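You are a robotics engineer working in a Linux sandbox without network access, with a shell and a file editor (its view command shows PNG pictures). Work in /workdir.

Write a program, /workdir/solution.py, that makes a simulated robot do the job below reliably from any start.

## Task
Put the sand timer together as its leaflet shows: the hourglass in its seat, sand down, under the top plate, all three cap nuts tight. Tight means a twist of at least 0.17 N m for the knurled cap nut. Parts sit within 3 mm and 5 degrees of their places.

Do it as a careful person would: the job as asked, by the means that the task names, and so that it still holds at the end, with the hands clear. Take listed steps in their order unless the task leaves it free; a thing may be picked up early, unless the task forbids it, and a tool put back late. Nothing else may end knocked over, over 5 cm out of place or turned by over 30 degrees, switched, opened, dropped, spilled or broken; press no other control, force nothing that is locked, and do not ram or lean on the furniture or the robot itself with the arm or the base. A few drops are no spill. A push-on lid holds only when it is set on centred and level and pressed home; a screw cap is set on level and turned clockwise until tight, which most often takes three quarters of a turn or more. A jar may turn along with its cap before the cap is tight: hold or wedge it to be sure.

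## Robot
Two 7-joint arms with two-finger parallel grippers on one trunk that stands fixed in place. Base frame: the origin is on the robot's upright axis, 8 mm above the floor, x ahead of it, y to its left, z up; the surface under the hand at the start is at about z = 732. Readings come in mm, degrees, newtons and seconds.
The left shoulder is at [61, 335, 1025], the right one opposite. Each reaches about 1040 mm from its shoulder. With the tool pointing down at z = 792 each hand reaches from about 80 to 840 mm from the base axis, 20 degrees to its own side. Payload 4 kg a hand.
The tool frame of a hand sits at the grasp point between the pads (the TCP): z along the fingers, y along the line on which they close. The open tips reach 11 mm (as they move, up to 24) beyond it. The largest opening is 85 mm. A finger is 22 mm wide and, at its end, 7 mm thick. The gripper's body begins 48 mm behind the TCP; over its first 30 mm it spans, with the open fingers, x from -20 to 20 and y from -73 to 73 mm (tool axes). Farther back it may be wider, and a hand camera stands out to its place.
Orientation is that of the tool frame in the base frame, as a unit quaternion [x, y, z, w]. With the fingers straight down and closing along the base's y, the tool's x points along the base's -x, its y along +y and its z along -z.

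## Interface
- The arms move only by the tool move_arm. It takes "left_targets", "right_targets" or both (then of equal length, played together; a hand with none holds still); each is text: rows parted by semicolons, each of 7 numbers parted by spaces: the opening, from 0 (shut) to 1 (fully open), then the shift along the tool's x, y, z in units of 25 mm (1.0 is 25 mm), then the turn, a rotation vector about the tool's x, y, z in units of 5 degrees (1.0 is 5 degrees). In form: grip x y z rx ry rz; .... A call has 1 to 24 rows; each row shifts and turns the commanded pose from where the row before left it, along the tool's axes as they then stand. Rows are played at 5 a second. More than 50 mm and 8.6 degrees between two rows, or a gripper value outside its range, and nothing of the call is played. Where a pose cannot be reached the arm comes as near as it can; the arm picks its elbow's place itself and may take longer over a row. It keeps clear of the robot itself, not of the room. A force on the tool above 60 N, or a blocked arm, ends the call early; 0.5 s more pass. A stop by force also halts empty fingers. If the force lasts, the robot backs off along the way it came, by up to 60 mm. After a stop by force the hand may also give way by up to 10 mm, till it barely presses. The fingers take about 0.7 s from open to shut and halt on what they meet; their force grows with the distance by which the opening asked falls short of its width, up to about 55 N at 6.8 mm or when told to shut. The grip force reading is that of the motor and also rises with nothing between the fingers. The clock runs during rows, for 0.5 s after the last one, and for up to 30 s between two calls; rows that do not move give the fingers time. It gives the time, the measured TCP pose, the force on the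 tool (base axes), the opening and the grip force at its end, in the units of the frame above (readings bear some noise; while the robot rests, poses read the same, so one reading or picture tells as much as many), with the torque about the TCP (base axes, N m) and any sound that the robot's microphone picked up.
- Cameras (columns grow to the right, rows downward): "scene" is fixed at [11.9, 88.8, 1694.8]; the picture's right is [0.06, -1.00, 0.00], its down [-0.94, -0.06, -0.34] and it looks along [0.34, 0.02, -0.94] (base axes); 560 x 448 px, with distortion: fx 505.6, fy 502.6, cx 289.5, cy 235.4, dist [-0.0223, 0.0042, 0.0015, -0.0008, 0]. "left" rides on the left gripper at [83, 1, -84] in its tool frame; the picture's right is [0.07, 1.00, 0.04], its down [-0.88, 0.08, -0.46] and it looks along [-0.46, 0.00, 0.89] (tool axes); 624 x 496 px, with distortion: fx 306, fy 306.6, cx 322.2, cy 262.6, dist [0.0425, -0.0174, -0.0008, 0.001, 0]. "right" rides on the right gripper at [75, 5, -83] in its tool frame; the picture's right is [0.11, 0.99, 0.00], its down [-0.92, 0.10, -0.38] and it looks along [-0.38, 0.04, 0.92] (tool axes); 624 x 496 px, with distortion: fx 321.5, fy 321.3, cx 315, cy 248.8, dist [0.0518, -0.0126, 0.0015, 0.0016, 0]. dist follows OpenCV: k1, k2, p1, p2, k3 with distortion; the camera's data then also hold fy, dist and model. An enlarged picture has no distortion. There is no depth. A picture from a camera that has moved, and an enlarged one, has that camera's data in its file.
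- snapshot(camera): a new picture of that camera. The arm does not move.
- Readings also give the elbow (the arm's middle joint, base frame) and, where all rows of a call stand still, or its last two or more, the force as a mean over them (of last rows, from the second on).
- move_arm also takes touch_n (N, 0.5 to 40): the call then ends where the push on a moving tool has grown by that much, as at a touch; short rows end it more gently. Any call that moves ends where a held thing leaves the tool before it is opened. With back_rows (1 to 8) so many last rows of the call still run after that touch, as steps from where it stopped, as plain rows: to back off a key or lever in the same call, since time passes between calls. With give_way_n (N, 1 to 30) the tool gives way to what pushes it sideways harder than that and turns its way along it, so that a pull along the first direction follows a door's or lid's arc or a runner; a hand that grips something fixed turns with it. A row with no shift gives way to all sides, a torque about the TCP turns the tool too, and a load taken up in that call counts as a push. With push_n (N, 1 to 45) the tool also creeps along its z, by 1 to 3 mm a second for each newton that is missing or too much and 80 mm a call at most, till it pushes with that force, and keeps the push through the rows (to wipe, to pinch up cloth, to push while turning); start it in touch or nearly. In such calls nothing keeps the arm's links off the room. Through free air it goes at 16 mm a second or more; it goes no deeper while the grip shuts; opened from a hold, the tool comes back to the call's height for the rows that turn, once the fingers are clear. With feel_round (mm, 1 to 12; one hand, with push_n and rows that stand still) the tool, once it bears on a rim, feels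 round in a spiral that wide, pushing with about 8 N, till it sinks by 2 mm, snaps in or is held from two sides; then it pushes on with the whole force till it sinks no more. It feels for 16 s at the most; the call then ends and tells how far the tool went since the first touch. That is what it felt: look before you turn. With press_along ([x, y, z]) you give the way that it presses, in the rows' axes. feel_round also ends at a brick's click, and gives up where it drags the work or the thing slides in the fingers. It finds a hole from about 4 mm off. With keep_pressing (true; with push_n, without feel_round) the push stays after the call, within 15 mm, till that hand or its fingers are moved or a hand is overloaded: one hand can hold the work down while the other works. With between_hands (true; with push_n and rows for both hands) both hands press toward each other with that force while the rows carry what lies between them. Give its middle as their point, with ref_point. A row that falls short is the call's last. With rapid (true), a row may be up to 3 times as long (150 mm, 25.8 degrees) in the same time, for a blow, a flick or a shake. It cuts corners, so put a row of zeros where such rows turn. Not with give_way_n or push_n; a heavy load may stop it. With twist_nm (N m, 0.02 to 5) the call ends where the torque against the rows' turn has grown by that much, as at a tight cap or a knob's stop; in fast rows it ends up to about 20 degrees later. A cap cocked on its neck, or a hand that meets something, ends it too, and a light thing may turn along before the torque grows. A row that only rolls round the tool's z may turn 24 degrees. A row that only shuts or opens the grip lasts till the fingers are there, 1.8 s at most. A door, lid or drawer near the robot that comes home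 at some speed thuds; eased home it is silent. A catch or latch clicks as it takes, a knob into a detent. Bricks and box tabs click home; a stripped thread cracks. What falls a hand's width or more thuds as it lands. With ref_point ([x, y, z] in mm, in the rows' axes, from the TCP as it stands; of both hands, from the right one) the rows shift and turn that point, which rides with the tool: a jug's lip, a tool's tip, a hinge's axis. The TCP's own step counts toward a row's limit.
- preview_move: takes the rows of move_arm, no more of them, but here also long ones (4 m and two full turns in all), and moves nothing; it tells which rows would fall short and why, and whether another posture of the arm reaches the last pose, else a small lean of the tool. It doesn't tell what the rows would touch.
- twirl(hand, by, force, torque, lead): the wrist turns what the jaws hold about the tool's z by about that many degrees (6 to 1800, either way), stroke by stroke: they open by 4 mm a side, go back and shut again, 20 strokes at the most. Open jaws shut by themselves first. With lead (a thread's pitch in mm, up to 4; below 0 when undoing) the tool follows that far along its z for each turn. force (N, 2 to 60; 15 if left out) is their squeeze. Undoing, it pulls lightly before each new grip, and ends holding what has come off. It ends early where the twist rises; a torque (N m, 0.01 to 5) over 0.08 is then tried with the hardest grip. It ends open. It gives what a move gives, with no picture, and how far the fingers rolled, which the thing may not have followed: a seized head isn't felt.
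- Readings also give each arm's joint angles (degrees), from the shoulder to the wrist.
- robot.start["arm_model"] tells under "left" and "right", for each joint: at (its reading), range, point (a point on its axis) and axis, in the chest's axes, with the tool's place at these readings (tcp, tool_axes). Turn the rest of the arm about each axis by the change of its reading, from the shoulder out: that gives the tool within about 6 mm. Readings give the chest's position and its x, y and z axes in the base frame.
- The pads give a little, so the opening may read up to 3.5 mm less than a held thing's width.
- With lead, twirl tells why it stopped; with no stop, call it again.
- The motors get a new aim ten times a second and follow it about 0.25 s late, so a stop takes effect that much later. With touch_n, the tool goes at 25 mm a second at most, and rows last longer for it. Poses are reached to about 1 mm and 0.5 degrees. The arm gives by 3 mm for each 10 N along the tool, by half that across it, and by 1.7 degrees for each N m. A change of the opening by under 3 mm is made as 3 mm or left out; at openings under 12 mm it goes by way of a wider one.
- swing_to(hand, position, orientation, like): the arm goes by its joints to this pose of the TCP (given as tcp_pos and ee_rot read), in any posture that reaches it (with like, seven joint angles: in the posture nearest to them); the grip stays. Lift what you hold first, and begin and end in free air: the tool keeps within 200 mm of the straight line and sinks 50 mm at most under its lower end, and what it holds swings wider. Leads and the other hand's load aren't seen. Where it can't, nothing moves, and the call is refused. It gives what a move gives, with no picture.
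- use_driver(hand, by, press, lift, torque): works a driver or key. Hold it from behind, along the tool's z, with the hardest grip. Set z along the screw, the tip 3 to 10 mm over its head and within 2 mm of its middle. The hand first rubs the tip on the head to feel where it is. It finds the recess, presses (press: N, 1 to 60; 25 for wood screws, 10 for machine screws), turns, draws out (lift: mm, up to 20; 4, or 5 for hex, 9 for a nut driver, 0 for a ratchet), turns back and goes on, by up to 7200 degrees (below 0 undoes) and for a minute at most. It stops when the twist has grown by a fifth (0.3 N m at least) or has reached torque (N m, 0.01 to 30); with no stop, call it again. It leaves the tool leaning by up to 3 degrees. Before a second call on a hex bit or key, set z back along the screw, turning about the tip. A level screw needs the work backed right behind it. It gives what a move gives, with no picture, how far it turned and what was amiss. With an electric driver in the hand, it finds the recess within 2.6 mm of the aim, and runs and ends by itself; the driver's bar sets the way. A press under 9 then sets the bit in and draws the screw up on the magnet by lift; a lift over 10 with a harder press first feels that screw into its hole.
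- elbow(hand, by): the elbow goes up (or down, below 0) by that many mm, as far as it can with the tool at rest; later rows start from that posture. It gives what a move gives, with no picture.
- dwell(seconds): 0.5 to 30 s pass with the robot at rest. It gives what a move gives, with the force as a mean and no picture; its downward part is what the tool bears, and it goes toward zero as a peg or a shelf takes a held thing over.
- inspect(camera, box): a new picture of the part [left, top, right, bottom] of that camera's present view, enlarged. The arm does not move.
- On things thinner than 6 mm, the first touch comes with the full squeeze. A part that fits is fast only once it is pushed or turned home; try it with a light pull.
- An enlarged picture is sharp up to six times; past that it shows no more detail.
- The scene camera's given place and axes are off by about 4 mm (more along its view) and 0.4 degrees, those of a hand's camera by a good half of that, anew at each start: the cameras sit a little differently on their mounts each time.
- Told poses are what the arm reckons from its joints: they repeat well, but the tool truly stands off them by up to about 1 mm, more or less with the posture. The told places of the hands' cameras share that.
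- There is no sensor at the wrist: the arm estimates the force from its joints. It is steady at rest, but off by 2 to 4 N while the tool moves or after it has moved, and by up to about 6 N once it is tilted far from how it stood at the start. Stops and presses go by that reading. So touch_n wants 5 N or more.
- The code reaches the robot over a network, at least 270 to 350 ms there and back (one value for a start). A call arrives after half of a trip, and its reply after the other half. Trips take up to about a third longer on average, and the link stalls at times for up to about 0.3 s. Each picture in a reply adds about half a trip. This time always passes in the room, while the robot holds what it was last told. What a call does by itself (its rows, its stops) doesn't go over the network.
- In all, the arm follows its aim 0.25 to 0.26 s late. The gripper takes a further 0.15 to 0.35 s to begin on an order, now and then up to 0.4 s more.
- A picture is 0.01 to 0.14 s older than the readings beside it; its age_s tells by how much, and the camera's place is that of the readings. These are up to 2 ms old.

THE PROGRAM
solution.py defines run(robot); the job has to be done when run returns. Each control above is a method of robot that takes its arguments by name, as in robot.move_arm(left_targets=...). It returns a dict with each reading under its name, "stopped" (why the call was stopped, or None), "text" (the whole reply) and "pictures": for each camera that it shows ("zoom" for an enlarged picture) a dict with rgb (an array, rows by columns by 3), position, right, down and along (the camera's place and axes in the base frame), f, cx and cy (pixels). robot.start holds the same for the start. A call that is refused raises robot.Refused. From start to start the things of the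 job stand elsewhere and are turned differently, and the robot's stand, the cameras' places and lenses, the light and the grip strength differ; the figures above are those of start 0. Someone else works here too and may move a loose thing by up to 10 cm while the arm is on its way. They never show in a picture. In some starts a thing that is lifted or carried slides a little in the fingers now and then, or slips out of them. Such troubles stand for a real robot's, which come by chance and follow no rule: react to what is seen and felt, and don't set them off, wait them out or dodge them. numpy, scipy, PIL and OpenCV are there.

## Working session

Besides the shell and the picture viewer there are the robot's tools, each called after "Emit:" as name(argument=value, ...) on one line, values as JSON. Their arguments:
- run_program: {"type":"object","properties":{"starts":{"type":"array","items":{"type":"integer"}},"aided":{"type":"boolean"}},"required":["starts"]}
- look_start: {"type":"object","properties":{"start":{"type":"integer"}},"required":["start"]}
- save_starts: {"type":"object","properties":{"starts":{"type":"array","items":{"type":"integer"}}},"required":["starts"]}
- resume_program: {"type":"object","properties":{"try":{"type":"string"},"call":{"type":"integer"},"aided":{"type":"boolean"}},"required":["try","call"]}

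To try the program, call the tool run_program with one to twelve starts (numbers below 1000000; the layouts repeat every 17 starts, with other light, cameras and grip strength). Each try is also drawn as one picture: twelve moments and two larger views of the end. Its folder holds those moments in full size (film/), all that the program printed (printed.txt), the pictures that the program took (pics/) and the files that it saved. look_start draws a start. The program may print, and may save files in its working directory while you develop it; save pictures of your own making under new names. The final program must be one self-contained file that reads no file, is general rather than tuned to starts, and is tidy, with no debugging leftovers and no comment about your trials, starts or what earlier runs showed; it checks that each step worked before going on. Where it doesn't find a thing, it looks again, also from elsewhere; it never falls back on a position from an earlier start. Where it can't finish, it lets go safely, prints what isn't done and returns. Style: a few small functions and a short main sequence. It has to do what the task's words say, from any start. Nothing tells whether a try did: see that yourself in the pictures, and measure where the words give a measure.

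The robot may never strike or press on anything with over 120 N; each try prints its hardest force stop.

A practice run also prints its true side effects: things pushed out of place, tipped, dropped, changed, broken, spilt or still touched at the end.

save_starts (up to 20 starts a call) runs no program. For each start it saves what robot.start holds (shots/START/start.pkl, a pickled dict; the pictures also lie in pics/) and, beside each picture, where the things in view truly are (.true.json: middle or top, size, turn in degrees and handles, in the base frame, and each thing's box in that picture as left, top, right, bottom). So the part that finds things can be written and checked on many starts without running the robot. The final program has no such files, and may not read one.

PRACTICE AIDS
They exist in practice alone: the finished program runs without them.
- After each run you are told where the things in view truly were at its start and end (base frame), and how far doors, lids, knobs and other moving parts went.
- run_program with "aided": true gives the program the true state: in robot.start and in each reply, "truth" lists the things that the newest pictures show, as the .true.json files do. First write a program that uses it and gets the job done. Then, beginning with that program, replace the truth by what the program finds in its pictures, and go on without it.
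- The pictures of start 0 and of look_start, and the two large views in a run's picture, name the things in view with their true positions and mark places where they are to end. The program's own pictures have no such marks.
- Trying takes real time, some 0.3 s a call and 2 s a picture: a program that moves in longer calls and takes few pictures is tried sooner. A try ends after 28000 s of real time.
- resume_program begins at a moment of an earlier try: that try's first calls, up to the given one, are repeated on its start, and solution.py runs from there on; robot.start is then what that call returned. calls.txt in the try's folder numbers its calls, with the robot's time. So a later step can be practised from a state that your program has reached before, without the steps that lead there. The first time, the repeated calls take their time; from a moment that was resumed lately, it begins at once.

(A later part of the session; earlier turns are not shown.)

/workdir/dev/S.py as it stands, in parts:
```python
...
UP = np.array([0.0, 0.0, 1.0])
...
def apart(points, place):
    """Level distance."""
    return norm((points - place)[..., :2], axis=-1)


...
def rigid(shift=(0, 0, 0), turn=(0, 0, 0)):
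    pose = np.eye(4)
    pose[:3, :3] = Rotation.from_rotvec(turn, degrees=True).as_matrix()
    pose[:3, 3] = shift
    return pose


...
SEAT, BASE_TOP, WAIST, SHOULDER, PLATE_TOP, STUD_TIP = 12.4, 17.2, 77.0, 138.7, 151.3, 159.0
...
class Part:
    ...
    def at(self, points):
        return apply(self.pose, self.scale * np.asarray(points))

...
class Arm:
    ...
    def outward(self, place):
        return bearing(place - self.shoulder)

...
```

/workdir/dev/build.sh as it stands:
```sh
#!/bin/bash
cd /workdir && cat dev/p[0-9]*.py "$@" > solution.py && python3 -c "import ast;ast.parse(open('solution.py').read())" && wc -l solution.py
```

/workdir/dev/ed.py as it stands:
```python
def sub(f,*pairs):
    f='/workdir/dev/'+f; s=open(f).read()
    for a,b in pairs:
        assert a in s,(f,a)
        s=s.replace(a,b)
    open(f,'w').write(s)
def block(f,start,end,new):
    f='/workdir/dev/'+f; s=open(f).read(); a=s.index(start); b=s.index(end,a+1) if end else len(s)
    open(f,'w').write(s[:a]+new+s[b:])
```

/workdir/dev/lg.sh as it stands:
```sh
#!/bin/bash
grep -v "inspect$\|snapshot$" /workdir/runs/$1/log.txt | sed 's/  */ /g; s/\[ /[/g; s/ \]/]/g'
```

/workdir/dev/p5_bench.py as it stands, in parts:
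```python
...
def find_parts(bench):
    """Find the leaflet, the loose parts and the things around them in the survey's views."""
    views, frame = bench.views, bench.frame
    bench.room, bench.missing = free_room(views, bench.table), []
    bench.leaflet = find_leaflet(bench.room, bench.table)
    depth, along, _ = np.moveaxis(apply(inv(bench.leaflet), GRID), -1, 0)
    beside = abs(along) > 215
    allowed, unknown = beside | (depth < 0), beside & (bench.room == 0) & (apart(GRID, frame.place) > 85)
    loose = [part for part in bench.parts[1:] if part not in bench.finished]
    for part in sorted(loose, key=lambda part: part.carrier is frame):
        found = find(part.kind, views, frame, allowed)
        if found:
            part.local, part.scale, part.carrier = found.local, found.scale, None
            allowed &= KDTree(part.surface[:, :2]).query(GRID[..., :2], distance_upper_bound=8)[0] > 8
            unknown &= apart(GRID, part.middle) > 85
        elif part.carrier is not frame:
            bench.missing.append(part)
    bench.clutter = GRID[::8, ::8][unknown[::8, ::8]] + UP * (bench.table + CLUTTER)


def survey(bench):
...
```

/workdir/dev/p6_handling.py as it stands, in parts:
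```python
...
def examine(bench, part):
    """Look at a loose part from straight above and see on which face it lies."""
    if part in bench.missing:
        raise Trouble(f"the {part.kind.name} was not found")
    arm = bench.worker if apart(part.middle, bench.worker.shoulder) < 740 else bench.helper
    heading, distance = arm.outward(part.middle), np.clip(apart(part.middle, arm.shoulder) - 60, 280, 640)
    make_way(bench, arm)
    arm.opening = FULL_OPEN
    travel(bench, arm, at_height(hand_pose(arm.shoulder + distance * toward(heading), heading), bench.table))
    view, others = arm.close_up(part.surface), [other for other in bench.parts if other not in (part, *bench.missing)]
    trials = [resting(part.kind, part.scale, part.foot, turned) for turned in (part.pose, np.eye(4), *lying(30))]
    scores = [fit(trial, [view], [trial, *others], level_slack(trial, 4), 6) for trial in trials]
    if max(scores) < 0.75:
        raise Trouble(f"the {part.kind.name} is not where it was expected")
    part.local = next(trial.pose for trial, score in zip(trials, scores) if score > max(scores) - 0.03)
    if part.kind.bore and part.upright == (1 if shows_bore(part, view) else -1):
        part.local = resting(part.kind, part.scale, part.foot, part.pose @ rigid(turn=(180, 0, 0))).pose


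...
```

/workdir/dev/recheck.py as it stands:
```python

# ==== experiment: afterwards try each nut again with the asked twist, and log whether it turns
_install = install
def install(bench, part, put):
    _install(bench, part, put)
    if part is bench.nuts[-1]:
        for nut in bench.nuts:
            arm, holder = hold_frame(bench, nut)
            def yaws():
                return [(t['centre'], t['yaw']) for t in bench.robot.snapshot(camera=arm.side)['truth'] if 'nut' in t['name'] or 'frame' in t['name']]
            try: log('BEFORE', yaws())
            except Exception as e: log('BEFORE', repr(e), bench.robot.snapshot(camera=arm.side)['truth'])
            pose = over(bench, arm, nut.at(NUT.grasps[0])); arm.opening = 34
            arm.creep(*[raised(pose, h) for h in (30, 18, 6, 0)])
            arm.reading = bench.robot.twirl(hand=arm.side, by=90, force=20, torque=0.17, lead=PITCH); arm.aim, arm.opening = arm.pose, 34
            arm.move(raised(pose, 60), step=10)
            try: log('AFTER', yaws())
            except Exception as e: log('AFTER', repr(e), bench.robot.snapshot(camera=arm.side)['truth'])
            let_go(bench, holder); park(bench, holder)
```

```bash
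cd /workdir; dev/lg.sh 020_start38 | sed -n 60,150p | cut -c1-220; cat dev/t16.py
```

```text
 FIT hourglass 1 q1.00 d [0.13 0.24 0.] [0. 0. 2.13] at [368.7 -283.98 738.5] -162.9 s1.084
54 pick>creep r t116 [368.4, -283.9, 911.5] h16.8 l-0.1 F [-1.0, 1.2, -0.2] w 46.4 0.0 q7 -1.5 ez 1433.9
 ERR [-0.26 -0.16 0.07] [0.02 -0.11 0.34]
55 pick>creep r t118 [368.9, -284.1, 897.4] h17.2 l0.0 F [0.2, 0.5, 0.8] w 46.4 0.0 q7 -2.5 ez 1431.0
 ERR [0.15 0.18 0.17] [0. 0. -0.12]
56 pick>creep r t120 [368.9, -283.7, 891.7] h17.2 l0.0 F [-0.4, 0.4, -0.4] w 46.4 0.0 q7 -3.1 ez 1430.0
 ERR [0.27 -0.2 -0.13] [0. 0. -0.12]
57 pick>jaws r t122 [369.0, -283.8, 892.0] h17.2 l0.1 F [-0.4, 0.2, -0.5] w 28.8 46.5 q7 -3.2 ez 1430.0
58 pick r t124 [368.3, -284.0, 942.0] h17.2 l0.1 F [-0.4, 0.0, -1.2] w 28.8 46.8 q7 1.9 ez 1438.9
59 put_hourglass r t126 [368.7, -284.8, 945.4] h-40.9 l0.1 F [-0.6, 0.6, -1.8] w 28.8 46.9 q7 -53.5 ez 1440.9
 FIT frame 1 q1.00 d [-0.07 0.73 0.] [0. 0. -0.01] at [476.22 -209.98 738.5] 3.2 s1.084
 FIT hourglass held 1 q1.00 d [-0.35 -0.15 -0.43] [0.01 0.08 -0.] at [-0.25 -0.43 153.93] 139.0 s1.084
62 put_hourglass>travel r t132 [477.2, -210.5, 945.3] h-40.6 l-0.1 F [-1.6, 0.8, 0.8] w 0.0 38.2 q7 -66.2 ez 1407.9 stopped in row 18 (right hand): the held thing left the tool; the commanded pose is now the measured one
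PRINT Trouble: the right arm did not arrive: stopped in row 18 (right hand): the held thing left the tool; the commanded pose is now the measured one.
63 withdraw>make_safe>let_go>jaws r t133 [477.2, -210.7, 945.4] h-40.6 l0.0 F [-1.7, 1.4, 1.3] w 10.7 0.0 q7 -66.2 ez 1409.0
64 withdraw>make_safe>let_go r t135 [476.7, -210.5, 984.0] h-40.6 l0.0 F [-0.2, 0.9, -0.8] w 10.7 0.1 q7 -65.0 ez 1416.0
65 withdraw>make_safe>let_go>jaws l t137 [379.7, 519.0, 1079.9] h60.0 l-0.1 F [-1.2, -0.4, 1.1] w 85.3 0.1 q7 -28.4 ez 1441.0
66 withdraw>make_safe>let_go l t138 [379.7, 519.0, 1079.9] h60.0 l-0.1 F [-1.3, -0.2, 1.4] w 85.3 0.0 q7 -28.4 ez 1441.0
67 withdraw>park r t139 [476.8, -210.5, 983.6] h-40.6 l0.0 F [-0.2, 0.8, -0.7] w 10.7 0.2 q7 -65.0 ez 1416.0
68 withdraw>park>reaches preview_move every row is in reach
69 withdraw>park r t142 [379.9, -520.6, 1080.5] h-60.1 l0.1 F [-0.6, 1.2, -1.0] w 10.7 0.1 q7 -29.8 ez 1441.0
70 withdraw>park>swing r t144 [380.2, -519.7, 1080.1] h-60.1 l0.1 F [-0.9, 1.3, 0.1] w 10.7 0.0 q7 -29.2 ez 1441.0
71 survey>travel l t147 [360.4, 320.1, 1075.6] h90.0 l0.0 F [0.2, -0.1, 0.6] w 85.3 0.0 q7 -91.4 ez 1444.9
73 survey>travel l t149 [339.6, 119.6, 1076.1] h75.0 l-0.1 F [-0.7, -0.5, 0.9] w 85.3 0.1 q7 -115.6 ez 1442.9
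75 survey>travel l t153 [559.9, 120.0, 1077.1] h75.1 l0.0 F [-0.7, 0.4, -0.1] w 85.3 0.1 q7 -105.7 ez 1373.0
77 survey>travel l t157 [580.4, 319.3, 1075.5] h89.7 l-0.4 F [-0.5, -1.6, 0.7] w 85.3 0.0 q7 -97.0 ez 1387.9
79 survey>make_way>park l t159 [580.4, 319.4, 1075.7] h89.7 l-0.4 F [-0.5, -1.6, 0.6] w 85.3 0.0 q7 -97.0 ez 1389.0
80 survey>make_way>park>reaches preview_move every row is in reach
81 survey>make_way>park l t162 [380.0, 519.5, 1080.3] h60.0 l-0.0 F [-0.4, -0.7, 0.0] w 85.3 0.0 q7 -31.8 ez 1440.0
82 survey>make_way>park>swing l t164 [379.8, 519.9, 1080.3] h60.1 l-0.0 F [-0.2, -1.3, 0.0] w 85.3 0.1 q7 -28.5 ez 1441.2
83 survey>travel r t167 [359.7, -319.7, 1074.6] h-89.8 l0.4 F [-0.6, 0.3, 0.7] w 84.8 0.0 q7 -91.8 ez 1446.1
85 survey>travel r t171 [340.5, -120.5, 1075.2] h-75.0 l0.1 F [-0.4, 1.2, 0.7] w 84.8 0.0 q7 -115.6 ez 1443.1
87 survey>travel r t175 [559.8, -120.2, 1075.4] h-75.0 l0.1 F [-0.5, 0.2, 0.5] w 84.8 0.1 q7 -105.1 ez 1373.1
89 survey>travel r t178 [580.2, -319.0, 1074.7] h-90.0 l-0.1 F [-0.9, 1.5, 0.5] w 84.8 0.1 q7 -96.9 ez 1389.0
 FIT frame 8 q0.96 d [-1. 1.5 0.] [0. 0. 3.71] at [476.5 -211. 738.5] 3.7 s1.084
91 survey>make_way>park r t185 [580.2, -319.0, 1075.0] h-90.0 l-0.1 F [-1.0, 1.5, 0.5] w 84.8 0.0 q7 -96.9 ez 1389.0
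92 survey>make_way>park>reaches preview_move every row is in reach
93 survey>make_way>park r t188 [379.8, -519.5, 1080.4] h-60.1 l-0.1 F [-1.5, 0.2, -0.5] w 84.8 0.2 q7 -31.2 ez 1441.0
94 survey>make_way>park>swing r t190 [379.9, -519.7, 1079.5] h-60.3 l-0.1 F [-0.1, 1.3, 0.0] w 84.8 0.0 q7 -28.4 ez 1441.2
95 survey>travel l t192 [469.9, 440.1, 1075.0] h90.0 l0.1 F [-0.7, 0.1, 0.6] w 85.3 0.0 q7 -71.9 ez 1430.1
97 survey>travel l t196 [299.4, 200.2, 1075.3] h39.7 l0.0 F [-1.2, 0.3, 1.8] w 85.3 0.1 q7 -66.4 ez 1444.0
99 survey>travel l t199 [449.8, 9.7, 1074.8] h20.1 l0.0 F [-1.2, 0.7, 0.9] w 85.3 0.1 q7 -65.6 ez 1395.9
101 survey>travel l t202 [610.3, 219.6, 1075.1] h20.1 l-0.2 F [-1.6, -0.4, 0.6] w 85.3 0.0 q7 -35.7 ez 1361.9
103 survey>make_way>park l t204 [610.2, 219.2, 1075.2] h20.1 l0.0 F [-1.5, 0.2, 0.5] w 85.3 0.1 q7 -35.8 ez 1362.0
104 survey>make_way>park>reaches preview_move every row is in reach
105 survey>make_way>park l t208 [381.0, 519.1, 1080.8] h59.9 l-0.2 F [-1.0, -0.1, 0.5] w 85.3 0.1 q7 -28.4 ez 1440.8
106 survey>make_way>park>swing l t210 [380.0, 519.5, 1079.7] h59.9 l-0.2 F [-1.0, -0.2, 0.6] w 85.3 0.1 q7 -28.3 ez 1440.8
107 survey>travel r t212 [470.5, -439.3, 1075.3] h-90.0 l-0.2 F [-0.2, 0.1, -0.1] w 84.8 0.1 q7 -71.8 ez 1430.1
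109 survey>travel r t216 [299.4, -199.5, 1075.0] h-40.0 l0.1 F [-1.4, 2.1, 0.2] w 84.8 0.0 q7 -66.9 ez 1443.9
111 survey>travel r t219 [449.4, -9.0, 1074.9] h-19.8 l0.2 F [-0.3, 0.3, -0.2] w 84.8 0.1 q7 -65.7 ez 1397.1
113 survey>travel r t222 [610.0, -219.4, 1075.5] h-19.9 l-0.3 F [-0.1, 1.0, -0.7] w 84.8 0.0 q7 -35.5 ez 1362.0
 FIT frame 16 q0.96 d [1.56 -1.1 0.] [0. 0. -2.19] at [476.67 -210.93 738.5] 3.8 s1.084
PRINT Trouble: the hourglass was not found.
115 withdraw>make_safe>let_go>jaws r t231 [610.0, -219.6, 1075.3] h-19.9 l-0.1 F [0.6, 1.0, -0.6] w 84.8 0.1 q7 -35.6 ez 1362.9
116 withdraw>make_safe>let_go r t232 [610.0, -219.6, 1075.3] h-19.9 l-0.1 F [0.7, 1.0, -0.7] w 84.8 0.2 q7 -35.6 ez 1362.9
117 withdraw>make_safe>let_go>jaws l t233 [380.0, 520.1, 1079.8] h59.9 l-0.2 F [-0.9, 0.0, 0.6] w 85.3 0.0 q7 -28.2 ez 1440.8
118 withdraw>make_safe>let_go l t234 [380.0, 520.1, 1079.8] h59.9 l-0.2 F [-0.7, 0.0, 0.4] w 85.3 0.1 q7 -28.2 ez 1440.8
119 withdraw>park r t235 [610.0, -219.6, 1075.3] h-19.9 l-0.1 F [0.6, 1.0, -0.8] w 84.8 0.1 q7 -35.6 ez 1362.9
120 withdraw>park>reaches preview_move every row is in reach
121 withdraw>park r t240 [380.6, -519.0, 1080.9] h-59.8 l0.1 F [-1.1, 0.4, 0.1] w 84.8 0.2 q7 -28.6 ez 1440.8
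122 withdraw>park>swing r t242 [379.9, -520.1, 1079.7] h-60.1 l0.1 F [-0.1, 0.7, 0.8] w 84.8 0.0 q7 -28.5 ez 1440.8
123 survey>travel l t245 [360.3, 320.4, 1074.9] h90.0 l0.2 F [-0.4, -0.2, 0.8] w 85.3 0.1 q7 -91.5 ez 1445.8
125 survey>travel l t247 [339.4, 120.3, 1075.0] h75.0 l-0.0 F [0.0, 0.4, 1.2] w 85.3 0.1 q7 -115.5 ez 1443.1
127 survey>travel l t250 [560.9, 120.3, 1075.0] h75.0 l-0.2 F [-0.3, 0.9, 0.5] w 85.3 0.0 q7 -104.5 ez 1372.1
129 survey>travel l t254 [580.2, 318.3, 1075.6] h89.8 l-0.2 F [-0.5, -0.5, 0.0] w 85.3 0.1 q7 -96.4 ez 1388.9
131 survey>make_way>park l t256 [580.9, 319.7, 1075.5] h89.8 l-0.2 F [-0.7, -0.5, 0.3] w 85.3 0.2 q7 -96.3 ez 1388.9
132 survey>make_way>park>reaches preview_move every row is in reach
133 survey>make_way>park l t260 [380.0, 519.4, 1080.5] h60.3 l0.1 F [-0.9, -1.0, 0.4] w 85.3 0.1 q7 -31.6 ez 1441.1
134 survey>make_way>park>swing l t262 [379.7, 520.2, 1079.8] h59.9 l0.1 F [-1.0, -1.0, 0.6] w 85.3 0.1 q7 -28.3 ez 1441.0
135 survey>travel r t264 [359.7, -319.7, 1075.3] h-90.2 l0.3 F [-1.4, 0.3, -0.4] w 84.8 0.1 q7 -91.9 ez 1445.1
137 survey>travel r t267 [340.0, -119.5, 1074.5] h-75.0 l-0.1 F [-0.1, 0.4, -0.4] w 84.8 0.0 q7 -115.6 ez 1443.0
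139 survey>travel r t270 [561.1, -119.4, 1074.8] h-75.0 l-0.2 F [-0.2, 0.9, 0.6] w 84.8 0.0 q7 -104.9 ez 1373.1
141 survey>travel r t273 [580.9, -320.0, 1075.0] h-90.0 l-0.0 F [0.7, 1.1, 1.1] w 84.8 0.2 q7 -96.6 ez 1388.1
 FIT frame 8 q0.95 d [1.37 -1.31 0.] [0. 0. -2.32] at [476.5 -211.16 738.5] 3.7 s1.084
143 survey>make_way>park r t278 [580.7, -319.5, 1074.9] h-90.0 l0.2 F [0.2, 0.5, 0.5] w 84.8 0.1 q7 -96.7 ez 1388.1
144 survey>make_way>park>reaches preview_move every row is in reach
145 survey>make_way>park r t281 [380.1, -520.0, 1081.1] h-59.7 l0.2 F [-0.7, 0.5, -0.1] w 84.8 0.0 q7 -31.2 ez 1440.9
146 survey>make_way>park>swing r t283 [380.3, -519.8, 1079.8] h-59.8 l0.1 F [-0.8, 0.0, -0.4] w 84.8 0.0 q7 -28.8 ez 1441.0
147 survey>travel l t285 [470.4, 439.9, 1074.5] h90.2 l0.0 F [-0.9, -0.1, -0.1] w 85.3 0.0 q7 -72.0 ez 1430.1
149 survey>travel l t288 [299.4, 199.7, 1075.4] h39.8 l0.3 F [-0.9, 0.2, 1.2] w 85.3 0.1 q7 -66.9 ez 1444.0
151 survey>travel l t291 [449.5, 9.6, 1074.9] h19.9 l0.1 F [-0.6, -0.2, 0.8] w 85.3 0.1 q7 -65.6 ez 1396.0
153 survey>travel l t295 [610.3, 219.4, 1075.5] h20.0 l-0.1 F [-1.2, -0.2, 0.6] w 85.3 0.1 q7 -35.7 ez 1362.0
155 survey>make_way>park l t296 [610.3, 219.6, 1075.2] h20.0 l0.0 F [-1.0, 0.3, 0.1] w 85.3 0.0 q7 -35.8 ez 1363.0
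156 survey>make_way>park>reaches preview_move every row is in reach
157 survey>make_way>park l t300 [381.2, 519.3, 1080.0] h60.0 l-0.0 F [0.5, -0.9, 0.7] w 85.3 0.1 q7 -28.8 ez 1441.0
158 survey>make_way>park>swing l t302 [379.8, 519.9, 1080.0] h60.0 l-0.0 F [0.3, -0.6, 1.0] w 85.3 0.1 q7 -28.6 ez 1440.9
159 survey>travel r t304 [470.2, -439.4, 1074.7] h-90.0 l-0.2 F [-0.6, 0.7, -0.1] w 84.8 0.1 q7 -71.7 ez 1430.0
161 survey>travel r t308 [299.3, -200.4, 1075.1] h-39.9 l0.1 F [0.7, 0.0, 0.3] w 84.8 0.1 q7 -67.0 ez 1444.1
163 survey>travel r t311 [450.5, -9.1, 1074.9] h-19.8 l-0.2 F [-0.6, 0.4, -0.4] w 84.8 0.0 q7 -65.2 ez 1394.9
165 survey>travel r t314 [610.1, -219.6, 1074.3] h-19.9 l-0.3 F [0.2, 0.4, 0.1] w 84.8 0.0 q7 -35.4 ez 1360.8
 FIT frame 16 q0.96 d [1.64 -1.19 0.] [0. 0. -2.31] at [476.75 -211.02 738.5] 3.7 s1.084
from off import *
# usage: t16.py width run:call ...
w=int(sys.argv[1]); ims=[]; cache={}
for a in sys.argv[2:]:
    run,c=a.split(':'); 
    if run not in cache: cache[run]=load(run)[1]
    for c in c.split(','):
        v=min([v for v in cache[run] if v.call>=int(c)],key=lambda v:v.call); im=bgr(v); cv2.putText(im,run[9:]+':'+str(v.call),(5,40),0,1.3,(255,255,0),2); ims.append(cv2.resize(im,(w,int(w*496/624)),interpolation=cv2.INTER_AREA))
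n=1248//w
while len(ims)%n: ims.append(ims[0]*0)
cv2.imwrite('/tmp/a.png',np.vstack([np.hstack(ims[i:i+n]) for i in range(0,len(ims),n)]))
```

```bash
cd /workdir/dev && python3 - <<'E'
from ed import *
sub('p6_handling.py',
('''    """Look at a loose part from straight above and see on which face it lies."""''','''    """See on which face a loose part lies: from straight above if it has a bore, else at a slant."""'''),
('''    heading, distance = arm.outward(part.middle), np.clip(apart(part.middle, arm.shoulder) - 60, 280, 640)
''','''    heading = arm.outward(part.middle)
    distance = np.clip(apart(part.middle, arm.shoulder) + (-60 if part.kind.bore else 15), 280, 640)
'''))
sub('p5_bench.py',
('''            bench.missing.append(part)
''','''            bench.missing.append(part)
    if norm(bench.hourglass.place - frame.at(UP * SEAT)) < 3:
        bench.hourglass.local, bench.hourglass.carrier = rigid(UP * SEAT * frame.scale), frame
'''))
E
cd .. && dev/build.sh dev/dbg.py dev/recheck.py
```

```text
1223 solution.py
```

Emit:
resume_program(try="020_start38", call=66, aided=true)

```text
start 38: the program ran to its end; ended at 3087 s after 1226 calls; force stops 0; side effects: none; picture: runs/023_start38/film.png
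truly, at the start (base frame, mm): sand timer frame middle [476.0, -211.0, 824.0], turned 153.0 degrees; hourglass middle [369.0, -284.0, 809.0], turned -80.0 degrees; three-armed top plate middle [521.0, 99.0, 745.0], turned -140.0 degrees; knurled cap nut middle [444.0, -87.0, 747.0], turned 44.0 degrees; knurled cap nut middle [559.0, -56.0, 747.0], turned -23.0 degrees; knurled cap nut middle [493.0, -33.0, 747.0], turned -49.0 degrees; demo reel box middle [379.0, 251.0, 746.0], turned -38.0 degrees; business card box middle [510.0, 289.0, 746.0], turned 54.0 degrees; yellow video plug middle [537.0, -407.0, 744.0], turned -84.0 degrees; yellow video lead middle [423.0, -455.0, 741.0]; yellow video plug middle [545.0, -478.0, 744.0], turned -84.0 degrees; leaflet middle [740.0, -61.0, 871.0], turned -84.0 degrees; white sound plug middle [531.0, -539.0, 743.0], turned -34.0 degrees; red mailer right inner wall middle [368.0, 417.0, 740.0], turned to 0.0 degrees (shut 90.0, open 0.0)
truly, at the end (base frame, mm): sand timer frame middle [482.0, -206.0, 824.0], turned 148.0 degrees; hourglass middle [482.0, -206.0, 822.0], turned 116.0 degrees; three-armed top plate middle [491.0, -206.0, 895.0], turned -93.0 degrees; knurled cap nut middle [525.0, -208.0, 911.0], turned -115.0 degrees; knurled cap nut middle [459.0, -242.0, 911.0], turned 180.0 degrees; knurled cap nut middle [462.0, -167.0, 911.0], turned 115.0 degrees; red mailer right outer wall middle [350.0, 485.0, 740.0], turned to -0.0 degrees (shut 90.0, open 0.0); red mailer right back ear middle [435.0, 517.0, 740.0], turned to 0.0 degrees (shut 90.0, open 0.0); yellow video lead middle [423.0, -455.0, 741.0]; red mailer right wall top middle [359.0, 451.0, 740.0], turned to 0.0 degrees (shut 90.0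, open 0.0); red mailer right inner wall middle [368.0, 417.0, 740.0], turned to 0.0 degrees (shut 90.0, open 0.0); red mailer middle [317.0, 614.0, 740.0], turned -75.0 degrees; red mailer back wall middle [405.0, 637.0, 740.0], turned to -0.0 degrees (shut 90.0, open 0.0); red mailer right front ear middle [261.0, 471.0, 740.0], turned to -0.0 degrees (shut 90.0, open 0.0); white sound lead middle [441.0, -647.0, 741.0]; white sound plug middle [531.0, -539.0, 743.0], turned -34.0 degrees
truly, parts that move: red mailer right inner wall turns from 90 (shut) to 0 (open) degrees: 0 at the start, 0 to 0 on the way, 0 at the end; red mailer right outer wall turns from 90 (shut) to 0 (open) degrees: -0 at the start, -0 to -0 on the way, -0 at the end; red mailer right back ear turns from 90 (shut) to 0 (open) degrees: 0 at the start, 0 to 0 on the way, 0 at the end; red mailer right wall top turns from 90 (shut) to 0 (open) degrees: 0 at the start, 0 to 0 on the way, 0 at the end; red mailer back wall turns from 90 (shut) to 0 (open) degrees: -0 at the start, -0 to -0 on the way, -0 at the end; red mailer right front ear turns from 90 (shut) to 0 (open) degrees: -0 at the start, -0 to -0 on the way, -0 at the end; red mailer front wall turns from 90 (shut) to 0 (open) degrees: 0 at the start, 0 to 0 on the way, 0 at the end; red mailer lid turns from 90 (shut) to 0 (open) degrees: -0 at the start, -0 to -0 on the way, -0 at the end
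Trouble: the hourglass is not where it was expected.
Trouble: the hourglass is not where it was expected.
Trouble: the right arm did not arrive: stopped in row 24 (right hand): the held thing left the tool; the commanded pose is now the measured one.
Trouble: the cap nut is not where it was expected.
Trouble: the cap nut is not where it was expected.
Trouble: the cap nut is not where it was expected.
Trouble: the cap nut is not where it was expected.
Trouble: the cap nut is not where it was expected.
Trouble: the cap nut is not where it was expected.
Trouble: the cap nut is not where it was expected.
Trouble: the cap nut is not where it was expected.
Trouble: the cap nut is not where it was expected.
Trouble: the cap nut is not where it was expected.
Trouble: the cap nut is not where it was expected.
Trouble: the cap nut is not where it was expected.
Trouble: the cap nut is not where it was expected.
The sand timer is assembled.
```

```bash
cd /workdir; dev/lg.sh 023_start38 | grep -v "survey\|withdraw\|park\|ERR" | grep -B7 "PRINT" | cut -c1-200 | head -150; dev/lg.sh 023_start38 | grep "BEFORE\|AFTER" | cut -c1-600
```

```text
 FIT frame 1 q1.00 d [-0.16 0.12 0.] [0. 0. -0.04] at [476.29 -210.75 738.7] 2.8 s1.082
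 FIT hourglass held 1 q0.99 d [-0.25 0.35 0.] [0.12 0.14 -0.] at [-0.66 0.36 153.2] -154.9 s1.082
87 put_hourglass>travel r t321 [424.3, -213.6, 945.4] h24.8 l0.2 F [-1.3, 0.9, -1.8] w 28.3 46.8 q7 -7.0 ez 1421.0
88 put_hourglass>travel r t323 [475.7, -211.0, 945.7] h24.8 l0.1 F [-0.3, 0.2, -0.9] w 28.3 46.8 q7 -7.3 ez 1402.2
89 put_hourglass>mount>look r t325 [476.2, -210.9, 933.9] h24.8 l0.2 F [-0.4, -1.0, -1.3] w 28.3 46.6 q7 -7.9 ez 1399.2
 FIT frame 1 q1.00 d [-0.24 0.25 0.] [0. 0. -0.03] at [476.04 -210.52 738.7] 2.8 s1.082
 FIT hourglass held 1 q0.53 d [-0.92 -0.02 -0.64] [0.06 -0.35 0.] at [0.25 0.34 153.84] -155.2 s1.082
PRINT Trouble: the hourglass is not where it was expected.
--
 FIT frame 1 q1.00 d [-0.05 -0.13 0.] [0. 0. 0.09] at [476.44 -211.21 738.7] 3.1 s1.082
 FIT hourglass held 1 q1.00 d [-0.42 -0.23 -0.57] [0.15 0.04 -0.] at [-0.22 -0.81 153.48] -165.9 s1.082
140 put_hourglass>travel r t423 [506.5, -152.7, 945.3] h14.1 l0.5 F [-0.4, 1.4, -1.2] w 28.8 46.6 q7 -27.1 ez 1377.0
141 put_hourglass>travel r t425 [476.2, -211.6, 944.4] h14.0 l0.3 F [0.4, 1.4, -2.1] w 27.5 46.6 q7 -21.7 ez 1397.1
142 put_hourglass>mount>look r t426 [476.7, -211.4, 932.9] h14.1 l0.5 F [-0.6, 0.0, -1.6] w 27.5 46.3 q7 -22.4 ez 1393.8
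 FIT frame 1 q1.00 d [-0.19 0.35 0.] [0. 0. -0.27] at [476.23 -210.87 738.7] 2.8 s1.082
 FIT hourglass held 1 q0.54 d [-0.2 0.09 -0.27] [-0.22 -0.89 0.] at [-0.02 -0.72 153.74] -165.6 s1.082
PRINT Trouble: the hourglass is not where it was expected.
PRINT Trouble: the right arm did not arrive: stopped in row 24 (right hand): the held thing left the tool; the commanded pose is now the measured one.
--
277 pick>creep r t720 [557.6, -56.9, 765.4] h-15.5 l0.4 F [0.1, 1.8, 0.0] w 39.9 0.0 q7 -58.0 ez 1276.0
278 pick>jaws r t722 [558.2, -56.0, 765.7] h-15.5 l0.5 F [0.1, 0.3, 0.3] w 22.5 46.4 q7 -58.0 ez 1276.0
279 pick r t724 [558.0, -56.0, 815.8] h-15.5 l0.5 F [0.2, 0.3, -0.5] w 22.5 46.7 q7 -57.7 ez 1299.9
280 put_nut>travel r t730 [520.3, -209.0, 966.3] h92.6 l0.3 F [0.6, -1.0, 0.5] w 22.5 47.3 q7 51.2 ez 1360.1
281 put_nut>mount>look r t731 [520.4, -208.1, 959.4] h92.4 l0.3 F [-0.9, 0.9, -0.1] w 22.5 46.5 q7 50.8 ez 1358.0
 FIT frame 1 q1.00 d [-0.28 -0.01 0.] [0. 0. 0.11] at [475.96 -210.99 738.7] 3.2 s1.082
 FIT cap nut held 1 q0.65 d [-0.15 -0.15 0.] [0. 0. 0.] at [-0.09 -0.14 27.] -87.5 s1.082
PRINT Trouble: the cap nut is not where it was expected.
--
407 put_nut>mount>sunk>creep r t1122 [527.5, -208.1, 954.7] h89.8 l-0.1 F [0.0, 0.6, 0.3] w 22.9 47.1 q7 73.7 ez 1396.1
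408 put_nut>mount>sunk>creep r t1123 [527.4, -208.4, 949.5] h89.4 l0.6 F [0.2, -0.3, 0.6] w 22.9 46.8 q7 73.9 ez 1395.1
409 put_nut>mount>sunk>feel r t1126 [527.3, -208.2, 938.3] h89.4 l0.6 F [-1.1, 0.4, 1.4] w 22.9 46.9 q7 73.9 ez 1392.0 stopped in row 12 (right hand): TOUCH 
 FEEL [0.16 0.19 10.8] [0.34 0.39 0.24]
410 put_nut>mount>look r t1128 [522.2, -208.7, 962.3] h89.9 l0.4 F [0.4, 0.9, -0.2] w 22.9 46.8 q7 73.8 ez 1400.1
 FIT frame 1 q1.00 d [-0.16 0.04 0.] [0. 0. 0.02] at [478.97 -207.66 738.7] -0.7 s1.082
 FIT cap nut held 1 q0.65 d [-0.15 0.14 0.] [0. -0. 0.] at [0.17 0.07 27.6] -90.4 s1.082
PRINT Trouble: the cap nut is not where it was expected.
--
528 pick>creep r t1500 [444.5, -87.1, 765.3] h59.3 l0.3 F [0.7, 0.4, 0.5] w 39.9 0.0 q7 21.6 ez 1337.1
529 pick>jaws r t1502 [444.6, -87.0, 765.7] h59.3 l0.4 F [0.9, 0.5, 0.9] w 22.5 47.2 q7 21.6 ez 1337.1
530 pick r t1504 [443.9, -87.8, 816.0] h59.3 l0.4 F [-1.0, 0.1, -0.3] w 22.5 46.0 q7 22.2 ez 1364.0
531 put_nut>travel r t1510 [522.8, -207.4, 969.8] h88.7 l0.4 F [-0.3, -0.2, -0.8] w 22.5 46.3 q7 69.6 ez 1399.0
532 put_nut>mount>look r t1511 [522.4, -207.8, 963.2] h88.7 l0.4 F [-0.7, 0.1, 0.0] w 22.5 46.6 q7 69.5 ez 1398.0
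 FIT frame 1 q1.00 d [-0.23 -0.32 0.] [0. 0. -0.22] at [478.99 -207.24 738.7] -1.4 s1.082
 FIT cap nut held 1 q0.51 d [1.2 -0. 0.] [0. -0. 0.] at [-1.83 -0.29 26.99] -91.2 s1.082
PRINT Trouble: the cap nut is not where it was expected.
--
577 pick>creep r t1605 [530.3, -40.2, 765.4] h29.4 l0.0 F [-0.3, 0.6, -0.1] w 40.7 0.1 q7 -28.7 ez 1261.1
578 pick>jaws r t1607 [530.3, -40.1, 765.6] h29.0 l0.0 F [0.6, 1.1, 0.2] w 22.5 46.5 q7 -29.1 ez 1261.1
579 pick r t1610 [530.4, -39.2, 815.5] h29.0 l0.1 F [1.6, 0.7, -0.3] w 22.5 46.6 q7 -27.8 ez 1284.1
580 put_nut>travel r t1615 [523.1, -207.9, 968.5] h88.5 l0.1 F [0.3, 0.4, -0.8] w 22.5 47.0 q7 43.3 ez 1347.9
581 put_nut>mount>look r t1617 [523.3, -207.8, 961.1] h88.4 l0.0 F [1.0, 0.8, 0.5] w 22.5 46.9 q7 42.9 ez 1346.1
 FIT frame 1 q1.00 d [-0.37 0.02 0.] [0. 0. -0.38] at [479.26 -207.13 738.7] -1.4 s1.082
 FIT cap nut held 1 q0.69 d [0.46 -0.11 0.] [0. 0. 0.] at [-0.13 -0.16 26.9] -91.1 s1.082
PRINT Trouble: the cap nut is not where it was expected.
--
628 pick>jaws r t1709 [429.8, -39.8, 765.8] h44.4 l0.5 F [0.9, -0.2, 0.6] w 22.5 46.9 q7 -28.7 ez 1299.9
629 pick r t1712 [429.5, -39.7, 815.9] h44.4 l0.5 F [0.1, 0.4, -1.0] w 22.5 46.7 q7 -25.2 ez 1325.9
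630 put_nut>travel r t1717 [517.8, -198.6, 969.4] h85.7 l0.7 F [0.4, 0.8, 0.0] w 22.5 46.9 q7 40.7 ez 1353.0
631 put_nut>travel r t1718 [524.0, -208.7, 970.0] h88.5 l0.6 F [0.9, 0.6, -0.5] w 22.5 47.0 q7 43.9 ez 1348.1
632 put_nut>mount>look r t1720 [524.0, -208.6, 963.1] h88.5 l0.6 F [0.3, -0.4, 0.2] w 22.5 46.4 q7 43.5 ez 1346.0
 FIT frame 1 q1.00 d [-0.16 -0.01 0.] [0. 0. -0.21] at [479.29 -207.09 738.7] -1.4 s1.082
 FIT cap nut held 1 q0.51 d [1.98 0.26 0.] [0. 0. -0.] at [-1.67 0.11 27.09] -91.4 s1.082
PRINT Trouble: the cap nut is not where it was expected.
--
677 pick>creep r t1810 [530.0, -39.5, 766.0] h29.5 l-0.2 F [-0.2, 0.5, 0.4] w 40.7 0.2 q7 -28.9 ez 1258.9
678 pick>jaws r t1812 [529.7, -39.4, 766.0] h29.5 l-0.2 F [-0.1, 0.6, 1.0] w 22.5 46.6 q7 -28.9 ez 1258.9
679 pick r t1814 [530.1, -39.7, 815.9] h29.5 l-0.2 F [0.2, 1.0, -0.8] w 22.5 46.9 q7 -26.6 ez 1284.0
680 put_nut>travel r t1820 [522.7, -207.9, 969.0] h89.0 l-0.0 F [0.1, -0.4, 0.0] w 22.5 47.2 q7 43.4 ez 1345.8
681 put_nut>mount>look r t1821 [522.3, -207.5, 962.3] h88.9 l-0.1 F [0.6, 0.0, -0.2] w 22.5 47.3 q7 43.0 ez 1344.0
 FIT frame 1 q1.00 d [-0.47 -0.07 0.] [0. 0. -0.17] at [479.1 -207.14 738.7] -1.4 s1.082
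 FIT cap nut held 1 q0.50 d [1.79 -0.07 0.] [-0. -0. -0.] at [-1.75 0.42 27.3] -91.4 s1.082
PRINT Trouble: the cap nut is not where it was expected.
--
728 pick>jaws r t1916 [429.9, -38.9, 765.2] h45.0 l-0.1 F [-0.3, 0.3, 0.5] w 22.5 46.8 q7 -28.1 ez 1296.9
729 pick r t1918 [429.6, -39.0, 815.2] h45.0 l-0.1 F [0.3, -0.3, -0.4] w 22.5 46.9 q7 -24.6 ez 1323.1
730 put_nut>travel r t1924 [518.1, -197.4, 967.8] h86.2 l0.0 F [0.1, 0.4, -0.9] w 22.5 46.4 q7 39.9 ez 1350.0
731 put_nut>travel r t1925 [523.8, -208.0, 967.2] h89.0 l0.1 F [0.8, 0.7, -1.4] w 22.5 46.1 q7 43.8 ez 1347.0
732 put_nut>mount>look r t1927 [524.0, -207.8, 959.9] h89.0 l0.0 F [-0.2, 0.7, -1.0] w 22.5 46.8 q7 43.4 ez 1345.0
 FIT frame 1 q1.00 d [-0.52 -0.28 0.] [0. 0. -0.18] at [478.95 -207.36 738.7] -1.3 s1.082
 FIT cap nut held 1 q0.59 d [0.39 -0.26 -0.] [-0. -0. 0.] at [-0.6 -0.3 26.5] -91.2 s1.082
PRINT Trouble: the cap nut is not where it was expected.
--
777 pick>creep r t2019 [530.3, -39.8, 764.5] h29.4 l0.0 F [-0.5, 0.1, 0.2] w 40.7 0.1 q7 -28.5 ez 1260.0
778 pick>jaws r t2021 [530.3, -39.6, 764.6] h29.4 l0.0 F [-0.6, 0.2, 0.4] w 22.5 46.0 q7 -28.5 ez 1260.0
779 pick r t2024 [530.4, -39.7, 815.2] h29.4 l0.0 F [0.5, 0.4, -1.9] w 22.5 46.2 q7 -27.2 ez 1284.0
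780 put_nut>travel r t2029 [524.3, -208.7, 968.7] h88.7 l0.2 F [-0.1, 0.2, -0.4] w 22.5 47.2 q7 44.0 ez 1346.8
781 put_nut>mount>look r t2030 [524.5, -208.3, 960.9] h88.7 l0.2 F [0.9, -0.2, 0.7] w 22.5 47.4 q7 43.6 ez 1344.9
 FIT frame 1 q1.00 d [-0.62 0.03 0.] [0. 0. -0.28] at [478.78 -207.11 738.7] -1.4 s1.082
 FIT cap nut held 1 q0.63 d [-0.03 -0.59 0.] [0. -0. 0.] at [0.04 -0.3 25.9] -91.1 s1.082
PRINT Trouble: the cap nut is not where it was expected.
--
827 pick>creep r t2126 [430.0, -39.8, 764.4] h45.5 l0.0 F [-0.1, 0.2, 0.9] w 40.3 0.0 q7 -27.5 ez 1298.1
828 pick>jaws r t2128 [430.2, -39.7, 764.7] h45.5 l0.0 F [0.2, 0.1, 1.0] w 22.5 47.0 q7 -27.5 ez 1298.1
829 pick r t2131 [429.6, -39.4, 814.1] h45.6 l0.0 F [-0.1, 0.3, -0.3] w 22.5 47.0 q7 -24.0 ez 1323.1
830 put_nut>travel r t2136 [523.8, -207.8, 969.2] h89.0 l-0.0 F [-0.4, 0.3, -0.7] w 22.5 46.9 q7 44.0 ez 1347.0
831 put_nut>mount>look r t2138 [523.9, -207.6, 961.4] h89.0 l-0.0 F [-0.4, 0.5, 0.7] w 22.5 47.0 q7 43.6 ez 1344.9
 FIT frame 1 q1.00 d [-0.25 0.02 0.] [0. 0. -0.2] at [479.19 -207.14 738.7] -1.4 s1.082
 FIT cap nut held 1 q0.63 d [-0.18 0.32 0.] [-0. 0. 0.] at [0.18 0.03 26.] -91.3 s1.082
PRINT Trouble: the cap nut is not where it was expected.
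--
876 pick>creep r t2225 [529.9, -40.7, 765.9] h29.4 l0.0 F [0.4, -0.2, 0.3] w 40.7 0.2 q7 -29.2 ez 1261.0
877 pick>jaws r t2227 [529.9, -41.0, 765.8] h29.4 l0.0 F [0.4, -0.3, 0.3] w 22.5 46.1 q7 -29.2 ez 1260.9
878 pick r t2229 [530.1, -41.3, 815.7] h29.4 l0.0 F [0.6, 0.4, -0.4] w 22.5 46.5 q7 -27.8 ez 1284.1
879 put_nut>travel r t2235 [522.9, -207.6, 969.8] h88.5 l-0.2 F [0.0, 1.1, 0.1] w 22.5 46.9 q7 42.9 ez 1348.1
880 put_nut>mount>look r t2236 [523.1, -207.4, 962.2] h88.5 l-0.2 F [0.7, -0.1, 0.1] w 22.5 46.6 q7 42.5 ez 1346.2
 FIT frame 1 q1.00 d [-0.36 0.1 0.] [0. 0. -0.22] at [479.1 -207.1 738.7] -1.3 s1.082
 FIT cap nut held 1 q0.64 d [0.54 -0.08 0.] [-0. 0. -0.] at [-0.44 -0.1 27.1] -91.5 s1.082
PRINT Trouble: the cap nut is not where it was expected.
--
926 pick>creep r t2326 [430.3, -40.6, 765.6] h44.5 l0.2 F [0.1, 0.4, 0.6] w 40.7 0.1 q7 -28.5 ez 1299.0
927 pick>jaws r t2328 [430.2, -40.5, 765.8] h44.5 l0.2 F [0.2, 0.4, 0.8] w 22.5 47.0 q7 -28.5 ez 1299.0
928 pick r t2330 [430.1, -40.2, 815.9] h44.5 l0.2 F [0.4, -0.1, -1.3] w 22.5 47.1 q7 -24.9 ez 1324.0
929 put_nut>travel r t2336 [523.7, -207.2, 969.5] h88.5 l0.2 F [1.2, 0.2, 0.3] w 22.5 46.6 q7 43.9 ez 1349.0
930 put_nut>mount>look r t2337 [523.9, -207.2, 962.8] h89.0 l0.1 F [0.7, 0.4, -1.0] w 22.5 47.5 q7 44.0 ez 1346.9
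 FIT frame 1 q1.00 d [-0.17 0.02 0.] [0. 0. -0.38] at [479.19 -207.05 738.7] -1.3 s1.082
 FIT cap nut held 1 q0.69 d [0.01 -0.11 0.] [0. 0. -0.] at [0.25 -0.05 27.1] -90.9 s1.082
PRINT Trouble: the cap nut is not where it was expected.
--
975 pick>creep r t2427 [529.8, -38.5, 765.9] h29.8 l0.2 F [0.1, 0.0, 0.3] w 39.9 0.1 q7 -29.3 ez 1260.0
976 pick>jaws r t2429 [529.8, -38.6, 766.3] h29.8 l0.2 F [0.5, 0.5, 0.2] w 22.5 47.0 q7 -29.3 ez 1260.9
977 pick r t2431 [529.7, -38.7, 815.7] h29.8 l0.2 F [0.7, 0.1, -0.9] w 22.5 46.6 q7 -27.0 ez 1285.0
978 put_nut>travel r t2437 [522.8, -204.9, 970.3] h89.1 l0.1 F [0.5, -0.3, 0.0] w 22.5 46.6 q7 43.1 ez 1346.9
979 put_nut>mount>look r t2439 [523.1, -206.8, 963.3] h89.1 l0.1 F [0.0, 0.0, -0.1] w 22.5 47.0 q7 43.0 ez 1346.0
 FIT frame 1 q1.00 d [-0.29 -0.16 0.] [0. 0. -0.22] at [479.17 -207.26 738.7] -1.3 s1.082
 FIT cap nut held 1 q0.63 d [0.42 -0.35 -0.] [0. 0. 0.] at [-0.73 0.08 27.6] -91.0 s1.082
PRINT Trouble: the cap nut is not where it was expected.
--
1032 put_nut>mount>sunk>creep r t2542 [527.3, -208.0, 954.2] h88.7 l-0.0 F [1.1, 0.4, -0.1] w 22.5 46.8 q7 43.5 ez 1342.0
1033 put_nut>mount>sunk>creep r t2543 [526.3, -208.7, 948.5] h88.7 l0.2 F [1.2, 0.0, 0.1] w 22.5 46.5 q7 43.0 ez 1342.9
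1034 put_nut>mount>sunk>feel r t2546 [527.3, -208.6, 937.8] h88.7 l0.2 F [0.6, 0.8, 1.0] w 22.5 46.9 q7 42.6 ez 1340.1 stopped in row 11 (right hand): TOUCH 
 FEEL [-0.15 -0.01 10.8] [-0.38 0.02 0.03]
1035 put_nut>mount>look r t2548 [522.4, -208.4, 962.5] h88.9 l-0.0 F [0.2, 0.0, -1.3] w 22.5 46.8 q7 44.0 ez 1348.0
 FIT frame 1 q1.00 d [-0.1 0.02 0.] [0. 0. -0.01] at [479.09 -207.35 738.7] -1.4 s1.082
 FIT cap nut held 1 q0.68 d [-0.11 0.15 -0.] [0. -0. 0.] at [0.01 -0.04 27.1] -91.2 s1.082
PRINT Trouble: the cap nut is not where it was expected.
--
1206 creep r t3044 [525.0, -208.9, 934.6] h87.8 l-0.0 F [1.6, 0.3, -0.1] w 34.4 0.1 q7 64.4 ez 1388.1
1207 creep r t3045 [524.3, -208.0, 929.8] h87.8 l-0.0 F [1.3, 0.5, 0.8] w 34.4 0.1 q7 64.2 ez 1387.0
1208 r t3057 [524.8, -207.2, 930.3] h87.2 l0.2 F [0.7, 0.9, 1.2] w 34.4 0.2 q7 63.7 ez 1387.0 fingers rolled: 0.0 strokes: 2 stopped: the twist at the wrist rose to the torque asked for
1209 r t3059 [525.1, -207.8, 989.4] h87.6 l0.0 F [1.1, -0.8, -0.5] w 34.4 0.0 q7 65.2 ez 1399.1
AFTER [([482.0, -206.0, 824.0], 148.0), ([525.0, -208.0, 911.0], -115.0), ([459.0, -242.0, 911.0], 180.0), ([462.0, -167.0, 911.0], 115.0)]
1211 let_go>jaws l t3062 [456.2, -157.5, 826.7] h-62.4 l64.9 F [-1.4, 2.0, 0.7] w 21.2 0.1 q7 -35.7 ez 1218.0
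1212 let_go l t3065 [418.4, -85.1, 864.7] h-62.3 l65.0 F [-1.6, 1.3, 0.7] w 21.2 0.0 q7 -30.7 ez 1249.9
PRINT The sand timer is assembled.
BEFORE [([480.0, -207.0, 824.0], 149.0), ([523.0, -208.0, 911.0], -112.0), ([458.0, -244.0, 911.0], -175.0), ([460.0, -169.0, 911.0], 135.0)]
AFTER [([481.0, -207.0, 824.0], 149.0), ([524.0, -208.0, 911.0], -112.0), ([458.0, -244.0, 911.0], -175.0), ([460.0, -169.0, 911.0], 115.0)]
BEFORE [([481.0, -206.0, 824.0], 148.0), ([524.0, -208.0, 911.0], -113.0), ([458.0, -243.0, 911.0], -176.0), ([461.0, -168.0, 911.0], 115.0)]
AFTER [([482.0, -206.0, 824.0], 148.0), ([525.0, -208.0, 911.0], -113.0), ([459.0, -243.0, 911.0], -180.0), ([461.0, -168.0, 911.0], 115.0)]
BEFORE [([482.0, -206.0, 824.0], 147.0), ([525.0, -208.0, 911.0], -113.0), ([459.0, -242.0, 911.0], 179.0), ([462.0, -168.0, 911.0], 114.0)]
AFTER [([482.0, -206.0, 824.0], 148.0), ([525.0, -208.0, 911.0], -115.0), ([459.0, -242.0, 911.0], 180.0), ([462.0, -167.0, 911.0], 115.0)]
```

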